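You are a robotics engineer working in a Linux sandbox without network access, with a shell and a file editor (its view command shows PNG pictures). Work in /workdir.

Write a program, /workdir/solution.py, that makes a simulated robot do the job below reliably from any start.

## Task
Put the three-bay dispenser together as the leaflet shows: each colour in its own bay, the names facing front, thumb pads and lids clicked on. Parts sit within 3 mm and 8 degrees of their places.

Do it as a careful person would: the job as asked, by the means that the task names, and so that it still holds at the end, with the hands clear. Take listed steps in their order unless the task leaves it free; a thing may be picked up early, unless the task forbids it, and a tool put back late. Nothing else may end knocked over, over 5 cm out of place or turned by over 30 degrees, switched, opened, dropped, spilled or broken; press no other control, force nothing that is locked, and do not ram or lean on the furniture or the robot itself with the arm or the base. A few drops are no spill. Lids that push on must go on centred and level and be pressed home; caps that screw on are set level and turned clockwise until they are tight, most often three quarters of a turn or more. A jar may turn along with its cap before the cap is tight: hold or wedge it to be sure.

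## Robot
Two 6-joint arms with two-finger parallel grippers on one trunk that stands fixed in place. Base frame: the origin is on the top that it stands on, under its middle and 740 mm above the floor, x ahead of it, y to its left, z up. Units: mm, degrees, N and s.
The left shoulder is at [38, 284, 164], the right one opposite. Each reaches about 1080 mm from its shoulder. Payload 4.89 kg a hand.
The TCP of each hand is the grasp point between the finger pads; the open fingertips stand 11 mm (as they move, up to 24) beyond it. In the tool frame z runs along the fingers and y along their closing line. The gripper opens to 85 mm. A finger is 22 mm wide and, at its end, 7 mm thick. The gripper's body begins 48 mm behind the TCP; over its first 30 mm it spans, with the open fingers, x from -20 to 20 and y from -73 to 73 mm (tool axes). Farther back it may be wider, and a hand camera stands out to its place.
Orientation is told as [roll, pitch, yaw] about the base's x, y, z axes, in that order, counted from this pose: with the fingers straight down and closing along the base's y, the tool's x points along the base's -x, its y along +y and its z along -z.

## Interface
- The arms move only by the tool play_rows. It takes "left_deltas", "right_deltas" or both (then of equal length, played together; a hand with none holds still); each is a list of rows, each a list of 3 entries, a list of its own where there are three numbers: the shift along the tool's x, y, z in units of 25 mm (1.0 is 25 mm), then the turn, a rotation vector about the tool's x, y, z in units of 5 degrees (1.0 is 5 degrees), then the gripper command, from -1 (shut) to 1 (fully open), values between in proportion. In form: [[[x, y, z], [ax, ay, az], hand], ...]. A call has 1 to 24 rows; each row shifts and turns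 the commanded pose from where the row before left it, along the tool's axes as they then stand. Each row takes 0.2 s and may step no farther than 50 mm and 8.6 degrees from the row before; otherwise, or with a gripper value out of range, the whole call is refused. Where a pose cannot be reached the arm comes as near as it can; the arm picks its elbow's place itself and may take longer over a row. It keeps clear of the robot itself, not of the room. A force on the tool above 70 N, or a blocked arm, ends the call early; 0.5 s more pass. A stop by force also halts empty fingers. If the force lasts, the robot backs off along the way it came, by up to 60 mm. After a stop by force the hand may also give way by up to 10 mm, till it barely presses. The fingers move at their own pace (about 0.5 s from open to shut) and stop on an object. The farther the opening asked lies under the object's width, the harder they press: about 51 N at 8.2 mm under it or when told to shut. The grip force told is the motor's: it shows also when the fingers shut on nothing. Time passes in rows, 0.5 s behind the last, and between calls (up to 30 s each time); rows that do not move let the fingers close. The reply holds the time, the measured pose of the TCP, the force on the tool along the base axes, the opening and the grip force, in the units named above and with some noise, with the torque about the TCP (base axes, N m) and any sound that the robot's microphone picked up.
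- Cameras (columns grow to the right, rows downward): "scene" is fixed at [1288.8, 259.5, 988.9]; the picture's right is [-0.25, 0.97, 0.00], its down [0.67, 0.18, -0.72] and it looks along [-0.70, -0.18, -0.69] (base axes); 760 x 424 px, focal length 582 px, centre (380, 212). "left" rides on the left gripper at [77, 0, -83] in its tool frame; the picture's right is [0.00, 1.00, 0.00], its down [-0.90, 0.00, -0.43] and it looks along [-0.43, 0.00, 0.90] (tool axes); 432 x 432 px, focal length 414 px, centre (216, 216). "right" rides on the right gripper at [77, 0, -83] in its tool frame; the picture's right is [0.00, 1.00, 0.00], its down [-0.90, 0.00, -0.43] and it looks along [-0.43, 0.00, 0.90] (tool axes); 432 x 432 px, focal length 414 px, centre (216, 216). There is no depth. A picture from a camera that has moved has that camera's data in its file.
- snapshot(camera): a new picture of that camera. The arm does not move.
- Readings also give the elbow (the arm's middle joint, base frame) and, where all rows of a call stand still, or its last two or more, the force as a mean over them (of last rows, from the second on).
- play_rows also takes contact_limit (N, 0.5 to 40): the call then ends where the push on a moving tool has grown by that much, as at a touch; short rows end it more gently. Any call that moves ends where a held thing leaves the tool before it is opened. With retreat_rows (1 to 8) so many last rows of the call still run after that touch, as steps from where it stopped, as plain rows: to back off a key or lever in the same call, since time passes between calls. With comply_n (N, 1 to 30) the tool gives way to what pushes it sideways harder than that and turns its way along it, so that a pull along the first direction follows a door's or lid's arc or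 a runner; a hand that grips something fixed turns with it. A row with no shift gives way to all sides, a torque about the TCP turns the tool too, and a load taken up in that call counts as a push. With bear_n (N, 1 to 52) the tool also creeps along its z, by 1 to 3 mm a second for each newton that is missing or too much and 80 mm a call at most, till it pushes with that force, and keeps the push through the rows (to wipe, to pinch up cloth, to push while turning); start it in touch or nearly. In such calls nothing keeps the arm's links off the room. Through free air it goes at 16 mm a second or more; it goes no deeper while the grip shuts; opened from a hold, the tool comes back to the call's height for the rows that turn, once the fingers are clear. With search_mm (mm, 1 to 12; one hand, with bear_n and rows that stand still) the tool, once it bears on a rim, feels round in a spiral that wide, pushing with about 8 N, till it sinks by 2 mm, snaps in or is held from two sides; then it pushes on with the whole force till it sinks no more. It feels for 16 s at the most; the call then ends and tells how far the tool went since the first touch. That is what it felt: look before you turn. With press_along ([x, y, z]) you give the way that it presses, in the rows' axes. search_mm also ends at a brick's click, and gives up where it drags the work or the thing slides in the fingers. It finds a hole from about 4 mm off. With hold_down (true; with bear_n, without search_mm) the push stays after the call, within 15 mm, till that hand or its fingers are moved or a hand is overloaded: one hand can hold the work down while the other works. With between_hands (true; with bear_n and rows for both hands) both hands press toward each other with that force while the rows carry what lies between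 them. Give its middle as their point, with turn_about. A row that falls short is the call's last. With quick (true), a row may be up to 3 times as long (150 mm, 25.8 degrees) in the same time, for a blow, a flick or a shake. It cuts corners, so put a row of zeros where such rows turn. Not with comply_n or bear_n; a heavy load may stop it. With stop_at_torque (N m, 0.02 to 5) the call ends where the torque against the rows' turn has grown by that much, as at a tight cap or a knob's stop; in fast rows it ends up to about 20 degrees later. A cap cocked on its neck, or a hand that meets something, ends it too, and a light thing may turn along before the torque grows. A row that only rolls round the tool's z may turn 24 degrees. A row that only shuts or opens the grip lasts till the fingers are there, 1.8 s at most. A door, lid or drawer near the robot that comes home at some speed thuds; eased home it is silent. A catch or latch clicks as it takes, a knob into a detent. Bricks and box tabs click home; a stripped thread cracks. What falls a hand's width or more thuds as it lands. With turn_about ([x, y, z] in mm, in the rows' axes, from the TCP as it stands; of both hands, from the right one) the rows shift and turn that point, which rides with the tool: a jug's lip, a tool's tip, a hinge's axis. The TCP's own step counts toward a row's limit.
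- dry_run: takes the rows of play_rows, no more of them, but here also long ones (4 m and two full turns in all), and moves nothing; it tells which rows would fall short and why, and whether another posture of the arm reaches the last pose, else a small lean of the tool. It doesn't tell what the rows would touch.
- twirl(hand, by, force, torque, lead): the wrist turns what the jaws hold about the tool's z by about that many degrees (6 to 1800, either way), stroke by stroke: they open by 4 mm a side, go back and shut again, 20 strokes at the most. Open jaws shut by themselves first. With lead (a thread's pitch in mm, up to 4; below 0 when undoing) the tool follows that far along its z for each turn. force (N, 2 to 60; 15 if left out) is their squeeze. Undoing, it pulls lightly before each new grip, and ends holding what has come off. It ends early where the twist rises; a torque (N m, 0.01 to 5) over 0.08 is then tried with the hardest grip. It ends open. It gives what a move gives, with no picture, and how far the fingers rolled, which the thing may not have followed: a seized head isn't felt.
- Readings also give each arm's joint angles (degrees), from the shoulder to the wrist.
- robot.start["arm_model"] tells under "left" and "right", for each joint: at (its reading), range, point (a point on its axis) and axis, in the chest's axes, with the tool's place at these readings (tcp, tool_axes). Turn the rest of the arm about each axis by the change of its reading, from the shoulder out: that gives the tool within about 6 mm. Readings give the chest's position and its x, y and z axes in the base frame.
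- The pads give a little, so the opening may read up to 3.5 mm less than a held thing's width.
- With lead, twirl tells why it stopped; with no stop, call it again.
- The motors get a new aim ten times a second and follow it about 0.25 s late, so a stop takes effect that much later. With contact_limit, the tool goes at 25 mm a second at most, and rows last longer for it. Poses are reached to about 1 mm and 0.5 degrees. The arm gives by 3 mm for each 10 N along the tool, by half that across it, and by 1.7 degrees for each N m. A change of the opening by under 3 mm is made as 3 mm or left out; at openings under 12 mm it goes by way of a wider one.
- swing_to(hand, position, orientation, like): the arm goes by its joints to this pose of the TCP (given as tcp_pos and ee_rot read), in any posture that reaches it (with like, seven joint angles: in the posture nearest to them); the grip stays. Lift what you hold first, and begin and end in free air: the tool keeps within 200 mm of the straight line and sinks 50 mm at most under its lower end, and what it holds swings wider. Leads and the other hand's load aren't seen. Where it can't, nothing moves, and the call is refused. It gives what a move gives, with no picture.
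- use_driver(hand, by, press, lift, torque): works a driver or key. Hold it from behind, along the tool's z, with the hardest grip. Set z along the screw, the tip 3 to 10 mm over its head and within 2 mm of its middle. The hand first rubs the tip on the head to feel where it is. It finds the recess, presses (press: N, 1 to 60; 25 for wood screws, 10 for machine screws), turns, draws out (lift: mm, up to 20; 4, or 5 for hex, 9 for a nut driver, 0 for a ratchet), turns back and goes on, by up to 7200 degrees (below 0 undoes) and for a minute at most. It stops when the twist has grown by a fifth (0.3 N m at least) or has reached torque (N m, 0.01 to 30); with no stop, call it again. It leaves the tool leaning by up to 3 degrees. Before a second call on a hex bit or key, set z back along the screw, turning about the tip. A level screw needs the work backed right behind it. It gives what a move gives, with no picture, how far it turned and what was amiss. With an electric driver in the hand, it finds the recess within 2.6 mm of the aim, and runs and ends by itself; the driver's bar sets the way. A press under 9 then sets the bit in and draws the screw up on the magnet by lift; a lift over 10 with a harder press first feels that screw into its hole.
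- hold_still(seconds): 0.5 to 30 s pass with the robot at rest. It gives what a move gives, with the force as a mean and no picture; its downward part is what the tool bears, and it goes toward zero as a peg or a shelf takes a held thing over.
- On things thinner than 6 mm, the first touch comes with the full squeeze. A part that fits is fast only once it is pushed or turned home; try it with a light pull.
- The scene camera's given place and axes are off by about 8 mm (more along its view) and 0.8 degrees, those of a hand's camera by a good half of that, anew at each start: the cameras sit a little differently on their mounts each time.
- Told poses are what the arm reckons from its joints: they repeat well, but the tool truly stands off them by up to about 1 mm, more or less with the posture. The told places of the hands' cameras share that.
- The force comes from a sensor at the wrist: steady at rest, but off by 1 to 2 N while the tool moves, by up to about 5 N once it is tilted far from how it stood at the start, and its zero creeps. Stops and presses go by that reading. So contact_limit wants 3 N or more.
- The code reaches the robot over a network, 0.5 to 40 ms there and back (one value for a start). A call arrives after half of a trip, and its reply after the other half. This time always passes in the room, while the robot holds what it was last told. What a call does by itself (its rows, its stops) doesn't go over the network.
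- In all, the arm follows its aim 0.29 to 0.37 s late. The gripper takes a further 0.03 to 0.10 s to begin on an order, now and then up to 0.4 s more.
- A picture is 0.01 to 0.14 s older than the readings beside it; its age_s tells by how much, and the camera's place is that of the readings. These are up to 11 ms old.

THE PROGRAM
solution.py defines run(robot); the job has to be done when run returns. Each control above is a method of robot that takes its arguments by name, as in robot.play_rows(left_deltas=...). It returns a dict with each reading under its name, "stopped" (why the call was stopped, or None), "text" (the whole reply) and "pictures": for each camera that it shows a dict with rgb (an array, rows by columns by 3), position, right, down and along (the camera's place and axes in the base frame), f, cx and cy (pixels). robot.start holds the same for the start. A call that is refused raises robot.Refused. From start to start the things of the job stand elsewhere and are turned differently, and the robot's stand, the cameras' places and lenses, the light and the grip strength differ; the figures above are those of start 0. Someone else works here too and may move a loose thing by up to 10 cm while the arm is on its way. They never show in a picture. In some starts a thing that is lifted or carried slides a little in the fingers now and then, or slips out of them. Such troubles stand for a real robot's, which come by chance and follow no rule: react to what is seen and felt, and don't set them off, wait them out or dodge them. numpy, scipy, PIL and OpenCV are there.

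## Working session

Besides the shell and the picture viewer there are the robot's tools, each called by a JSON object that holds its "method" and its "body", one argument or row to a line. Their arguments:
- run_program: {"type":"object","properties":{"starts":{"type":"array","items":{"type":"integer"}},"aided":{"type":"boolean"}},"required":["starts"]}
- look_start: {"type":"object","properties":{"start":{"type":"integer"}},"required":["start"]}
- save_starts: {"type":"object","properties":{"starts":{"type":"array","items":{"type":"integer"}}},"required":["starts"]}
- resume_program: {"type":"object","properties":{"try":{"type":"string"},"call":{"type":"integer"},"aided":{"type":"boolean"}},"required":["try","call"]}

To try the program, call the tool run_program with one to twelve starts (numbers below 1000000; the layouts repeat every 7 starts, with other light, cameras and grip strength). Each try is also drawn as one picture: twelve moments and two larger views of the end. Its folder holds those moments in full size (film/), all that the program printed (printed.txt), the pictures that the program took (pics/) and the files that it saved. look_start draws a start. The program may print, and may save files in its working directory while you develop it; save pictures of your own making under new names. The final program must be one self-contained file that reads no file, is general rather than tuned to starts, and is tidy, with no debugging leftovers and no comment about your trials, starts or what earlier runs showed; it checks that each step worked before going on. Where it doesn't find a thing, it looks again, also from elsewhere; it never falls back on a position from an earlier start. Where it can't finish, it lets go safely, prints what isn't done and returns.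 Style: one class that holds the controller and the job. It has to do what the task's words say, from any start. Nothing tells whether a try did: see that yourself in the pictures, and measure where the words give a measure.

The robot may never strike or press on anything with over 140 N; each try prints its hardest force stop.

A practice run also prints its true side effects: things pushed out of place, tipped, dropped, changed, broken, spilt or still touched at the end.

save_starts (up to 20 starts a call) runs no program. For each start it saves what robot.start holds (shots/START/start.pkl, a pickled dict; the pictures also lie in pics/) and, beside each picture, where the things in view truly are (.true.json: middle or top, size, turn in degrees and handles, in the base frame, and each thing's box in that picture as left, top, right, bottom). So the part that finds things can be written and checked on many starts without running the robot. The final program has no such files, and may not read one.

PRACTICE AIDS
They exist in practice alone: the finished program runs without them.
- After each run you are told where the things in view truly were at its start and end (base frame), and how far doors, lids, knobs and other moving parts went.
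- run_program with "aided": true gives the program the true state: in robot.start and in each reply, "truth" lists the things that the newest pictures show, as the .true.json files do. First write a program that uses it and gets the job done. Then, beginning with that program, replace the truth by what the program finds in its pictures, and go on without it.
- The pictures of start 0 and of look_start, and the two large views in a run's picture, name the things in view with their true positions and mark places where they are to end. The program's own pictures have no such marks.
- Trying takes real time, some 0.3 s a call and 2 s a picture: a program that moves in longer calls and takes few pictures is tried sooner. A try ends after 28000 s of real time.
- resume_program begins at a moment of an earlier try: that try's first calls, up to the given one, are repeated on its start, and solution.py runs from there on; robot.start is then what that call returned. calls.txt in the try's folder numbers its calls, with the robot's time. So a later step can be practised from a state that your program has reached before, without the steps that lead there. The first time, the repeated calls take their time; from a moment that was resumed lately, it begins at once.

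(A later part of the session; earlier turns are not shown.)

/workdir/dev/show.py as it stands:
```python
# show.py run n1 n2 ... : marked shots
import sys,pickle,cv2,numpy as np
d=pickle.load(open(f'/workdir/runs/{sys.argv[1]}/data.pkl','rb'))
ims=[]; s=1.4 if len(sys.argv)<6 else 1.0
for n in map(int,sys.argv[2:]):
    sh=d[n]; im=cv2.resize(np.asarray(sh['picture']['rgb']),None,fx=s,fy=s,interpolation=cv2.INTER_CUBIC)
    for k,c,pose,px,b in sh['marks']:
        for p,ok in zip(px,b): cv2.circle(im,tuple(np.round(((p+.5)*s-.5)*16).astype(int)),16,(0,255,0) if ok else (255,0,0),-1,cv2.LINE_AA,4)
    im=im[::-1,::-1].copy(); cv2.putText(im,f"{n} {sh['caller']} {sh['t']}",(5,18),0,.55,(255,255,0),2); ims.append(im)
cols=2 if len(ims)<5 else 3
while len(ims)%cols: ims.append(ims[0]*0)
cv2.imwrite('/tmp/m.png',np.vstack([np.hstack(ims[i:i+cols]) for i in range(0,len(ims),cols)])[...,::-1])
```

{"method": "run_program", "body": {
  "starts": [0,1,2,3,4,5,6,8],
  "aided": true
}}

```text
start 0: the program ran to its end; ended at 717 s after 692 calls; force stops 0; side effects: none; picture: runs/014_start0/film.png
truly, at the start (base frame, mm): dispenser frame middle [324.0, 20.0, 56.0], turned 55.0 degrees; dispenser pump middle [76.0, -207.0, 37.0], turned 48.0 degrees; shampoo chamber middle [601.0, 297.0, 54.0], turned 45.0 degrees; dispenser pump middle [119.0, -159.0, 37.0], turned 48.0 degrees; rinse chamber middle [474.0, 170.0, 54.0], turned 45.0 degrees; dispenser pump middle [163.0, -111.0, 37.0], turned 48.0 degrees; gel chamber middle [537.0, 233.0, 54.0], turned 45.0 degrees; chamber lid middle [544.0, 99.0, 17.0], turned 45.0 degrees; yellow thumb pad middle [197.0, -230.0, 13.0], turned 48.0 degrees; chamber lid middle [608.0, 163.0, 17.0],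 turned 45.0 degrees; pink thumb pad middle [241.0, -181.0, 13.0], turned 48.0 degrees; chamber lid middle [672.0, 226.0, 17.0], turned 45.0 degrees; teal thumb pad middle [153.0, -278.0, 13.0], turned 48.0 degrees; dispenser tray middle [573.0, 198.0, 6.0], turned 45.0 degrees; dispenser leaflet middle [189.0, 244.0, 133.0], turned 56.0 degrees
truly, at the end (base frame, mm): dispenser frame middle [324.0, 20.0, 56.0], turned 55.0 degrees; dispenser pump middle [354.0, 85.0, 71.0], turned -52.0 degrees; shampoo chamber middle [601.0, 297.0, 54.0], turned 45.0 degrees; dispenser pump middle [318.0, 33.0, 99.0], turned -56.0 degrees; rinse chamber middle [474.0, 170.0, 54.0], turned 45.0 degrees; dispenser pump middle [273.0, -29.0, 71.0], turned 44.0 degrees; gel chamber middle [537.0, 233.0, 54.0], turned 45.0 degrees; chamber lid middle [544.0, 99.0, 17.0], turned 45.0 degrees; yellow thumb pad middle [197.0, -230.0, 13.0], turned 48.0 degrees; chamber lid middle [608.0, 163.0, 17.0], turned 45.0 degrees; pink thumb pad middle [241.0, -181.0, 13.0], turned 48.0 degrees; chamber lid middle [672.0, 226.0, 17.0], turned 45.0 degrees; teal thumb pad middle [153.0, -278.0, 13.0], turned 48.0 degrees
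[142] Looking again: the pump slipped out of the fingers.
[181] Looking again: the arm finds no way to where it should go.
[218] Looking again: the arm finds no way to where it should go.
[251] Looking again: the pump could not be made out where it was expected.
[307] Looking again: there is no way to take the pump.
[360] Looking again: the arm finds no way to where it should go.
[409] Looking again: the arm finds no way to where it should go.
[488] Looking again: there is no way to take the pump.
[556] Looking again: the pump could not be made out where it was expected.
[658] Looking again: there is no place from which to look at the pump.
[670] Looking again: there is no place from which to look at the pump.
[697] Looking again: there is no place from which to look at the pump.
Not done: the pump of bay 2, the pad of bay 1, the pad of bay 2, the pad of bay 3, the chamber of bay 1, the chamber of bay 2, the chamber of bay 3, the lid of bay 1, the lid of bay 2, the lid of bay 3
t 716.9 calls 692 pics 88 cpu 313

start 1: the program ran to its end; ended at 739 s after 639 calls; force stops 0; side effects: none; picture: runs/014_start1/film.png
truly, at the start (base frame, mm): dispenser frame middle [333.0, -14.0, 56.0], turned 36.0 degrees; dispenser pump middle [65.0, -211.0, 37.0], turned 51.0 degrees; shampoo chamber middle [601.0, 297.0, 54.0], turned 45.0 degrees; dispenser pump middle [106.0, -161.0, 37.0], turned 51.0 degrees; rinse chamber middle [474.0, 170.0, 54.0], turned 45.0 degrees; dispenser pump middle [147.0, -110.0, 37.0], turned 51.0 degrees; gel chamber middle [537.0, 233.0, 54.0], turned 45.0 degrees; chamber lid middle [544.0, 99.0, 17.0], turned 45.0 degrees; yellow thumb pad middle [188.0, -227.0, 13.0], turned 51.0 degrees; chamber lid middle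 [608.0, 163.0, 17.0], turned 45.0 degrees; pink thumb pad middle [229.0, -176.0, 13.0], turned 51.0 degrees; chamber lid middle [672.0, 226.0, 17.0], turned 45.0 degrees; teal thumb pad middle [146.0, -277.0, 13.0], turned 51.0 degrees; dispenser tray middle [573.0, 198.0, 6.0], turned 45.0 degrees; dispenser leaflet middle [207.0, 257.0, 133.0], turned 44.0 degrees
truly, at the end (base frame, mm): dispenser frame middle [333.0, -14.0, 56.0], turned 36.0 degrees; shampoo chamber middle [270.0, -44.0, 142.0], turned 35.0 degrees; rinse chamber middle [327.0, -4.0, 142.0], turned 36.0 degrees; gel chamber middle [382.0, 37.0, 142.0], turned 36.0 degrees; chamber lid middle [270.0, -44.0, 198.0], turned 35.0 degrees; yellow thumb pad middle [300.0, -87.0, 85.0], turned 116.0 degrees; chamber lid middle [327.0, -4.0, 198.0], turned 36.0 degrees; pink thumb pad middle [357.0, -46.0, 85.0], turned -35.0 degrees; chamber lid middle [382.0, 37.0, 198.0], turned 36.0 degrees; teal thumb pad middle [413.0, -4.0, 85.0], turned 115.0 degrees
[438] Looking again: DROPPED chamber.
[532] Looking again: DROPPED chamber.
The dispenser is put together.
t 738.7 calls 639 pics 97 cpu 86

start 2: the program ran to its end; ended at 1101 s after 919 calls; force stops 0; side effects: none; picture: runs/014_start2/film.png
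truly, at the start (base frame, mm): dispenser frame middle [337.0, 8.0, 56.0], turned 24.0 degrees; dispenser pump middle [57.0, -184.0, 37.0], turned 37.0 degrees; shampoo chamber middle [608.0, 287.0, 54.0], turned 46.0 degrees; dispenser pump middle [109.0, -145.0, 37.0], turned 37.0 degrees; rinse chamber middle [481.0, 159.0, 54.0], turned 46.0 degrees; dispenser pump middle [161.0, -106.0, 37.0], turned 37.0 degrees; gel chamber middle [544.0, 223.0, 54.0], turned 46.0 degrees; chamber lid middle [553.0, 89.0, 17.0], turned 46.0 degrees; yellow thumb pad middle [173.0, -229.0, 13.0], turned 37.0 degrees; chamber lid middle [616.0, 153.0, 17.0], turned 46.0 degrees; pink thumb pad middle [224.0, -190.0, 13.0], turned 37.0 degrees; chamber lid middle [679.0, 217.0, 17.0], turned 46.0 degrees; teal thumb pad middle [121.0, -268.0, 13.0], turned 37.0 degrees; dispenser leaflet middle [177.0, 245.0, 133.0], turned 38.0 degrees; dispenser tray middle [580.0, 188.0, 6.0], turned 46.0 degrees
truly, at the end (base frame, mm): dispenser frame middle [337.0, 8.0, 56.0], turned 24.0 degrees; shampoo chamber middle [268.0, -9.0, 142.0], turned 24.0 degrees; rinse chamber middle [332.0, 19.0, 142.0], turned 24.0 degrees; gel chamber middle [395.0, 48.0, 142.0], turned 23.0 degrees; chamber lid middle [268.0, -9.0, 198.0], turned 24.0 degrees; yellow thumb pad middle [290.0, -57.0, 85.0], turned 87.0 degrees; chamber lid middle [332.0, 19.0, 198.0], turned 24.0 degrees; pink thumb pad middle [354.0, -28.0, 85.0], turned 88.0 degrees; chamber lid middle [395.0, 48.0, 198.0], turned 23.0 degrees; teal thumb pad middle [417.0, 1.0, 85.0], turned 88.0 degrees
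[649] Looking again: DROPPED chamber.
[861] Looking again: DROPPED chamber.
The dispenser is put together.
t 1100.5 calls 919 pics 120 cpu 195

start 3: the program ran to its end; ended at 885 s after 767 calls; force stops 0; side effects: none; picture: runs/014_start3/film.png
truly, at the start (base frame, mm): dispenser frame middle [371.0, 73.0, 56.0], turned 49.0 degrees; dispenser pump middle [107.0, -164.0, 37.0], turned 56.0 degrees; shampoo chamber middle [591.0, 382.0, 54.0], turned 44.0 degrees; dispenser pump middle [144.0, -111.0, 37.0], turned 56.0 degrees; rinse chamber middle [461.0, 258.0, 54.0], turned 44.0 degrees; dispenser pump middle [180.0, -57.0, 37.0], turned 56.0 degrees; gel chamber middle [526.0, 320.0, 54.0], turned 44.0 degrees; chamber lid middle [531.0, 186.0, 17.0], turned 44.0 degrees; yellow thumb pad middle [231.0, -170.0, 13.0], turned 56.0 degrees; chamber lid middle [596.0, 248.0, 17.0], turned 44.0 degrees; pink thumb pad middle [267.0, -116.0, 13.0], turned 56.0 degrees; chamber lid middle [661.0, 310.0, 17.0], turned 44.0 degrees; teal thumb pad middle [194.0, -223.0, 13.0], turned 56.0 degrees; dispenser tray middle [561.0, 284.0, 6.0], turned 44.0 degrees; dispenser leaflet middle [201.0, 248.0, 133.0], turned 56.0 degrees
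truly, at the end (base frame, mm): dispenser frame middle [371.0, 73.0, 56.0], turned 49.0 degrees; shampoo chamber middle [314.0, 29.0, 142.0], turned 48.0 degrees; rinse chamber middle [361.0, 81.0, 142.0], turned 49.0 degrees; gel chamber middle [408.0, 133.0, 142.0], turned 48.0 degrees; chamber lid middle [408.0, 133.0, 198.0], turned 49.0 degrees; yellow thumb pad middle [354.0, -6.0, 85.0], turned 103.0 degrees; chamber lid middle [314.0, 29.0, 198.0], turned 48.0 degrees; pink thumb pad middle [400.0, 47.0, 85.0], turned 73.0 degrees; chamber lid middle [361.0, 81.0, 198.0], turned 49.0 degrees; teal thumb pad middle [447.0, 99.0, 85.0], turned 137.0 degrees
[421] Looking again: DROPPED chamber.
[477] Looking again: DROPPED chamber.
[642] Looking again: there is no place from which to look at the lid.
[670] Looking again: the lid could not be made out where it was expected.
[776] Looking again: there is no place from which to look at the lid.
[798] Looking again: there is no place from which to look at the lid.
The dispenser is put together.
t 884.7 calls 767 pics 117 cpu 130

start 4: the program ran to its end; ended at 1054 s after 834 calls; force stops 0; side effects: none; picture: runs/014_start4/film.png
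truly, at the start (base frame, mm): dispenser frame middle [311.0, 72.0, 56.0], turned 44.0 degrees; dispenser pump middle [65.0, -128.0, 37.0], turned 45.0 degrees; shampoo chamber middle [616.0, 356.0, 54.0], turned 45.0 degrees; dispenser pump middle [111.0, -82.0, 37.0], turned 45.0 degrees; rinse chamber middle [489.0, 227.0, 54.0], turned 45.0 degrees; dispenser pump middle [157.0, -37.0, 37.0], turned 45.0 degrees; gel chamber middle [552.0, 291.0, 54.0], turned 45.0 degrees; chamber lid middle [560.0, 157.0, 17.0], turned 45.0 degrees; yellow thumb pad middle [185.0, -157.0, 13.0], turned 45.0 degrees; chamber lid middle [624.0, 221.0, 17.0], turned 45.0 degrees; pink thumb pad middle [231.0, -111.0, 13.0], turned 45.0 degrees; chamber lid middle [687.0, 285.0, 17.0], turned 45.0 degrees; teal thumb pad middle [138.0, -203.0, 13.0], turned 45.0 degrees; dispenser leaflet middle [240.0, 300.0, 133.0], turned 56.0 degrees; dispenser tray middle [588.0, 256.0, 6.0], turned 45.0 degrees
truly, at the end (base frame, mm): dispenser frame middle [311.0, 72.0, 56.0], turned 44.0 degrees; shampoo chamber middle [252.0, 32.0, 142.0], turned 44.0 degrees; rinse chamber middle [367.0, 214.0, 29.0], turned 145.0 degrees; gel chamber middle [353.0, 129.0, 142.0], turned 41.0 degrees; chamber lid middle [561.0, 157.0, 17.0], turned 45.0 degrees; yellow thumb pad middle [288.0, -5.0, 85.0], turned 89.0 degrees; chamber lid middle [624.0, 221.0, 17.0], turned 45.0 degrees; pink thumb pad middle [338.0, 44.0, 85.0], turned 59.0 degrees; chamber lid middle [687.0, 285.0, 17.0], turned 45.0 degrees; teal thumb pad middle [389.0, 92.0, 85.0], turned 89.0 degrees
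[445] Looking again: DROPPED chamber.
[594] Looking again: DROPPED chamber.
[644] Looking again: there is no way to take the chamber.
[679] Looking again: there is no way to take the chamber.
[719] Looking again: there is no way to take the chamber.
[759] Looking again: there is no way to take the chamber.
[804] Looking again: there is no way to take the chamber.
[849] Looking again: there is no way to take the chamber.
[898] Looking again: there is no way to take the chamber.
[946] Looking again: there is no way to take the chamber.
[999] Looking again: there is no way to take the chamber.
[1051] Looking again: there is no way to take the chamber.
Not done: the chamber of bay 2, the lid of bay 1, the lid of bay 2, the lid of bay 3
t 1054.0 calls 834 pics 145 cpu 202

start 5: the program ran to its end; ended at 1096 s after 830 calls; force stops 0; side effects: none; picture: runs/014_start5/film.png
truly, at the start (base frame, mm): dispenser frame middle [350.0, 49.0, 56.0], turned 57.0 degrees; dispenser pump middle [70.0, -138.0, 37.0], turned 45.0 degrees; shampoo chamber middle [601.0, 368.0, 54.0], turned 45.0 degrees; dispenser pump middle [116.0, -92.0, 37.0], turned 45.0 degrees; rinse chamber middle [474.0, 240.0, 54.0], turned 45.0 degrees; dispenser pump middle [162.0, -46.0, 37.0], turned 45.0 degrees; gel chamber middle [537.0, 304.0, 54.0], turned 45.0 degrees; chamber lid middle [544.0, 170.0, 17.0], turned 45.0 degrees; yellow thumb pad middle [190.0, -166.0, 13.0], turned 45.0 degrees; chamber lid middle [608.0, 233.0, 17.0], turned 45.0 degrees; pink thumb pad middle [236.0, -120.0, 13.0], turned 45.0 degrees; chamber lid middle [672.0, 297.0, 17.0], turned 45.0 degrees; teal thumb pad middle [144.0, -212.0, 13.0], turned 45.0 degrees; dispenser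 leaflet middle [146.0, 238.0, 133.0], turned 53.0 degrees; dispenser tray middle [573.0, 269.0, 6.0], turned 45.0 degrees
truly, at the end (base frame, mm): dispenser frame middle [350.0, 49.0, 56.0], turned 57.0 degrees; shampoo chamber middle [570.0, 356.0, 33.0], turned -121.0 degrees; rinse chamber middle [340.0, 55.0, 142.0], turned 58.0 degrees; dispenser pump middle [302.0, -3.0, 71.0], turned 42.0 degrees; gel chamber middle [377.0, 114.0, 142.0], turned 57.0 degrees; chamber lid middle [544.0, 170.0, 17.0], turned 45.0 degrees; yellow thumb pad middle [345.0, -32.0, 85.0], turned -18.0 degrees; chamber lid middle [607.0, 218.0, 17.0], turned 51.0 degrees; pink thumb pad middle [383.0, 27.0, 85.0], turned 42.0 degrees; chamber lid middle [689.0, 299.0, 17.0], turned 41.0 degrees; teal thumb pad middle [421.0, 86.0, 85.0], turned -46.0 degrees
[390] Looking again: DROPPED chamber.
[497] Looking again: DROPPED chamber.
[550] Looking again: there is no way to take the chamber.
[640] Looking again: there is no way to take the chamber.
[688] Looking again: there is no way to take the chamber.
[737] Looking again: there is no way to take the chamber.
[793] Looking again: there is no way to take the chamber.
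[849] Looking again: there is no way to take the chamber.
[909] Looking again: there is no way to take the chamber.
[969] Looking again: there is no way to take the chamber.
[1031] Looking again: there is no way to take the chamber.
[1093] Looking again: there is no way to take the chamber.
Not done: the chamber of bay 1, the lid of bay 1, the lid of bay 2, the lid of bay 3
t 1095.9 calls 830 pics 151 cpu 252

start 6: the program ran to its end; ended at 858 s after 700 calls; force stops 0; side effects: none; picture: runs/014_start6/film.png
truly, at the start (base frame, mm): dispenser frame middle [343.0, -14.0, 56.0], turned 45.0 degrees; dispenser pump middle [62.0, -175.0, 37.0], turned 37.0 degrees; shampoo chamber middle [601.0, 297.0, 54.0], turned 45.0 degrees; dispenser pump middle [114.0, -136.0, 37.0], turned 37.0 degrees; rinse chamber middle [474.0, 170.0, 54.0], turned 45.0 degrees; dispenser pump middle [166.0, -96.0, 37.0], turned 37.0 degrees; gel chamber middle [537.0, 233.0, 54.0], turned 45.0 degrees; chamber lid middle [544.0, 99.0, 17.0], turned 45.0 degrees; yellow thumb pad middle [177.0, -219.0, 13.0], turned 37.0 degrees; chamber lid middle [608.0, 163.0, 17.0], turned 45.0 degrees; pink thumb pad middle [229.0, -180.0, 13.0], turned 37.0 degrees; chamber lid middle [672.0, 226.0, 17.0], turned 45.0 degrees; teal thumb pad middle [125.0, -258.0, 13.0], turned 37.0 degrees; dispenser tray middle [573.0, 198.0, 6.0], turned 45.0 degrees; dispenser leaflet middle [181.0, 237.0, 133.0], turned 51.0 degrees
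truly, at the end (base frame, mm): dispenser frame middle [344.0, -14.0, 56.0], turned 45.0 degrees; shampoo chamber middle [285.0, -55.0, 142.0], turned 44.0 degrees; rinse chamber middle [335.0, -6.0, 142.0], turned 44.0 degrees; gel chamber middle [384.0, 44.0, 142.0], turned 45.0 degrees; chamber lid middle [285.0, -55.0, 198.0], turned 44.0 degrees; yellow thumb pad middle [322.0, -92.0, 85.0], turned 108.0 degrees; chamber lid middle [335.0, -6.0, 199.0], turned 44.0 degrees; pink thumb pad middle [372.0, -42.0, 85.0], turned -37.0 degrees; chamber lid middle [384.0, 44.0, 198.0], turned 45.0 degrees; teal thumb pad middle [421.0, 7.0, 85.0], turned -63.0 degrees
[465] Looking again: DROPPED chamber.
[562] Looking again: DROPPED chamber.
The dispenser is put together.
t 858.4 calls 700 pics 104 cpu 114

start 8: the program ran to its end; ended at 828 s after 677 calls; force stops 0; side effects: none; picture: runs/014_start8/film.png
truly, at the start (base frame, mm): dispenser frame middle [333.0, -14.0, 56.0], turned 36.0 degrees; dispenser pump middle [65.0, -211.0, 37.0], turned 51.0 degrees; shampoo chamber middle [601.0, 297.0, 54.0], turned 45.0 degrees; dispenser pump middle [106.0, -161.0, 37.0], turned 51.0 degrees; rinse chamber middle [474.0, 170.0, 54.0], turned 45.0 degrees; dispenser pump middle [147.0, -110.0, 37.0], turned 51.0 degrees; gel chamber middle [537.0, 233.0, 54.0], turned 45.0 degrees; chamber lid middle [544.0, 99.0, 17.0], turned 45.0 degrees; yellow thumb pad middle [188.0, -227.0, 13.0], turned 51.0 degrees; chamber lid middle [608.0, 163.0, 17.0], turned 45.0 degrees; pink thumb pad middle [229.0, -176.0, 13.0], turned 51.0 degrees; chamber lid middle [672.0, 226.0, 17.0], turned 45.0 degrees; teal thumb pad middle [146.0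, -277.0, 13.0], turned 51.0 degrees; dispenser tray middle [573.0, 198.0, 6.0], turned 45.0 degrees; dispenser leaflet middle [207.0, 257.0, 133.0], turned 44.0 degrees
truly, at the end (base frame, mm): dispenser frame middle [333.0, -14.0, 56.0], turned 36.0 degrees; shampoo chamber middle [622.0, 559.0, 25.0], turned 98.0 degrees; rinse chamber middle [327.0, -4.0, 142.0], turned 36.0 degrees; dispenser pump middle [270.0, -46.0, 71.0], turned 56.0 degrees; gel chamber middle [382.0, 37.0, 142.0], turned 37.0 degrees; chamber lid middle [544.0, 99.0, 17.0], turned 45.0 degrees; yellow thumb pad middle [300.0, -87.0, 85.0], turned 114.0 degrees; chamber lid middle [608.0, 163.0, 17.0], turned 45.0 degrees; pink thumb pad middle [357.0, -46.0, 85.0], turned -33.0 degrees; chamber lid middle [672.0, 226.0, 17.0], turned 45.0 degrees; teal thumb pad middle [413.0, -4.0, 85.0], turned 117.0 degrees
truly, parts that move: brown carton left bottom flap turns from 90 (shut) to 0 (open) degrees: 0 at the start, 0 to 0 on the way, 0 at the end; brown carton front bottom flap turns from 90 (shut) to 0 (open) degrees: 0 at the start, 0 to 0 on the way, 0 at the end; brown carton back bottom flap turns from 90 (shut) to 0 (open) degrees: 0 at the start, 0 to 0 on the way, 0 at the end
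[413] Looking again: DROPPED chamber.
[533] Looking again: the chamber could not be made out where it was expected.
[546] Looking again: there is no place from which to look at the chamber.
[567] Looking again: there is no place from which to look at the chamber.
[584] Looking again: there is no place from which to look at the chamber.
[604] Looking again: there is no place from which to look at the chamber.
[626] Looking again: there is no place from which to look at the chamber.
[651] Looking again: there is no place from which to look at the chamber.
[679] Looking again: there is no place from which to look at the chamber.
[708] Looking again: there is no place from which to look at the chamber.
[778] Looking again: there is no place from which to look at the chamber.
[813] Looking again: there is no place from which to look at the chamber.
Not done: the chamber of bay 1, the lid of bay 1, the lid of bay 2, the lid of bay 3
t 828.2 calls 677 pics 118 cpu 257
```

```bash
cd /workdir; sed -n '/===== pump 1/,$p' runs/014_start0/log.txt | grep -v "^ *[0-9.]* #[0-9]*     \(cha\|lid\|pad\)" | sed 's/stopped in row \([0-9]*\) (right hand): the force on the tool changed.* None/touch/' | grep -v "dry:" | cut -c1-185 | sed -n '5,48p'
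```

```text
 114.9 #79   rank 3 best 128 rival -99 sup [0.9 1. ] at [ 118.7 -159.4   36.7] err [-0.3 -0.4 -0.3] lean 0.0/0 yaw 2.3/48.0
 114.9 #79  examined pump None ['66/70', '67/70'] at [ 118.7 -159.4   36.7] err [-0.3 -0.4 -0.3] lean 0.0/0 yaw 2.3/48.0
 114.9 #81  plan 12 ('w', 33.4, 'tilt', 10, 'yaw 62 -> -35', 'lean 0', '[313.7  27.5  38. ]')
 118.4 #85   follow[15] pump True 65/70 moved [0.2 0.4 0.1] [-0.  0.  0.] at [ 118.9 -159.    36.8] err [-0.1  0.  -0.2] lean 0.0/0 yaw 2.3/48.0
 124.0 #90   follow[16] pump True 64/70 moved [-0.2 -0.   0. ] [-0.   0.   0.1] at [ 118.7 -159.    36.8] err [-0.3 -0.  -0.2] lean 0.0/0 yaw 2.4/48.0
 130.2 #95  picked pump w 33.7 hold [-8.5  0.  68.8]
 135.3 #99   follow[17] pump True 57/61 moved [-0.   0.6  0.3] [-0.9  0.   0. ] at [314.2  27.9 122.3] err [ 0.2 -0.1  0.3] lean 0.8/0 yaw -94.8/-49.0
 135.3 #99   follow[17] frame True 160/178 moved [0.2 0.1 0. ] [ 0.   0.  -0.1] at [324.4  20.3  56. ] err [ 0.4  0.3 -0. ] lean 0.0/0 yaw 54.9/55.0
 142.0 #103    ! play_rows touch [0.8, -1.8, 2.8]
 142.0 #103 SETBACK RuntimeError('the pump slipped out of the fingers') ['insert', 'insert', 'push_down', 'push_down', 'play', 'play']
 153.4 #117 frame True (['18/18', '14/14'], 'at [324.4  20.3  56. ] err [ 0.4  0.3 -0. ] lean 0.0/0 yaw 54.9/55.0', ('yellow', 'pink', 'teal'), (array([ 2. ,  0.3, -6. ]), array([0.6, 0
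 153.4 #117 parts True 3 leaflet [267.3 190.2]
 153.4 #117     pump None ['70/70', '0/0', '0/0'] at [  74.1 -208.5   36. ] err [-1.9 -1.5 -1. ] lean 0.0/0 yaw 0.7/48.0
 153.4 #117     pump None ['18/22', '0/0', '0/0'] at [ 19.6 -27.3  17.5] err [-56.4 179.7 -19.5] lean 77.0/0 yaw 128.8/48.0
 153.4 #117 ===== pump 2 cpu 50
 173.5 #139   look[21] pump heading -81 elev 80
 173.5 #139   rank 2 best -48 rival -56 sup [0.2] at [ 12.7 -35.8  36.2] err [-63.3 171.2  -0.8] lean 0.0/0 yaw 0.0/48.0
 173.5 #139   rank 7 best 4 rival -15 sup [0.5] at [ -0.5 -25.   17.3] err [-76.5 182.  -19.7] lean 75.3/0 yaw -62.9/48.0
 176.8 #189    SHORT ["right hand out of reach, approached as far as the arm can: row 3 (row 3: the arm would meet the robot's body; short by 3.0 mm and 4.0 degrees)"]
 176.8 #189    GLIDE short (array([ 27.4, -23.1,   7.7]), array([  5.4,  -9. , -34.3]))
 177.7 #191    SHORT ["right hand out of reach, approached as far as the arm can: row 1 (row 1: the arm would meet the robot's body; short by 3.0 mm and 4.0 degrees)"]
 177.7 #191    GLIDE short (array([ 27.5, -23.2,   7.7]), array([  5.4,  -9. , -34.4]))
 181.4 #196  examined pump None ['29/54'] at [ -0.5 -25.   17.3] err [-76.5 182.  -19.7] lean 75.3/0 yaw -62.9/48.0
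 181.4 #196 SETBACK RuntimeError('the arm finds no way to where it should go') ['examine', 'examine', 'look_closely', 'look_closely', 'travel']
 190.8 #208 frame True (['0/0'], 'at [324.4  20.3  56. ] err [ 0.4  0.3 -0. ] lean 0.0/0 yaw 54.9/55.0', ('yellow', 'pink', 'teal'), (array([ 2. ,  0.3, -6. ]), array([0.6, 0.2, 0.2])))
 190.8 #208 parts True 3 leaflet [267.3 190.2]
 190.8 #208     pump None ['70/70', '0/0', '0/0'] at [  74.1 -208.5   36. ] err [-1.9 -1.5 -1. ] lean 0.0/0 yaw 0.7/48.0
 190.8 #208     pump None ['23/30', '0/0', '0/0'] at [ 22.1 -26.4  17.5] err [-53.9 180.6 -19.5] lean 77.0/0 yaw 132.9/48.0
 190.8 #208 ===== pump 1 cpu 66
 209.8 #227   look[25] pump heading -78 elev 80
 209.8 #227   rank 1 best -58 rival -99 sup [0.1] at [ 11.7 -29.2  17.7] err [-64.3 177.8 -19.3] lean 73.4/0 yaw 129.8/48.0
 209.8 #227   rank 6 best 5 rival -9 sup [0.5] at [  0.6 -24.6  18. ] err [-75.4 182.4 -19. ] lean 74.7/0 yaw -58.9/48.0
 213.0 #277    SHORT ["right hand out of reach, approached as far as the arm can: row 3 (row 3: the arm would meet the robot's body; short by 4.0 mm and 4.0 degrees)"]
 213.0 #277    GLIDE short (array([ 29.6, -23.8,   6.7]), array([  5.6,  -9.1, -35. ]))
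 213.9 #279    SHORT ["right hand out of reach, approached as far as the arm can: row 1 (row 1: the arm would meet the robot's body; short by 4.0 mm and 4.0 degrees)"]
 213.9 #279    GLIDE short (array([ 29.7, -23.8,   6.9]), array([  5.6,  -9.3, -35.1]))
 217.6 #284  examined pump None ['29/53'] at [  0.6 -24.6  18. ] err [-75.4 182.4 -19. ] lean 74.7/0 yaw -58.9/48.0
 217.6 #284 SETBACK RuntimeError('the arm finds no way to where it should go') ['examine', 'examine', 'look_closely', 'look_closely', 'travel']
 229.5 #300 frame True (['0/0'], 'at [324.4  20.3  56. ] err [ 0.4  0.3 -0. ] lean 0.0/0 yaw 54.9/55.0', ('yellow', 'pink', 'teal'), (array([ 2. ,  0.3, -6. ]), array([0.6, 0.2, 0.2])))
 229.5 #300 parts True 4 leaflet [267.3 190.2]
 229.5 #300     pump None ['70/70', '0/0', '0/0', '0/0'] at [  74.1 -208.5   36. ] err [-1.9 -1.5 -1. ] lean 0.0/0 yaw 0.7/48.0
 229.5 #300     pump None ['0/0', '26/61', '23/67', '34/68'] at [255.1 203.1  36. ] err [-62.9 170.1 -63. ] lean 0.0/20 yaw -0.4/-56.0
 229.5 #300 ===== pump 2 cpu 87
 251.0 #304   look[30] pump heading 90 elev 66
```

```bash
cd /workdir && python3 dev/show.py 014_start0 17 18 19 21; grep -n "#10[0-9]" runs/014_start0/log.txt | cut -c1-330; sed -n 99,105p runs/014_start0/calls.txt
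```

```text
47: 142.0 #103    ! play_rows stopped in row 15 (right hand): the force on the tool changed by as much as was asked; the commanded pose now  None [0.8, -1.8, 2.8]
48: 142.0 #103 SETBACK RuntimeError('the pump slipped out of the fingers') ['insert', 'insert', 'push_down', 'push_down', 'play', 'play']
99 135.3 s snapshot
100 136.4 s play_rows
101 137.4 s play_rows
102 138.5 s play_rows
103 142.0 s play_rows
104 142.1 s dry_run
105 143.3 s play_rows
```

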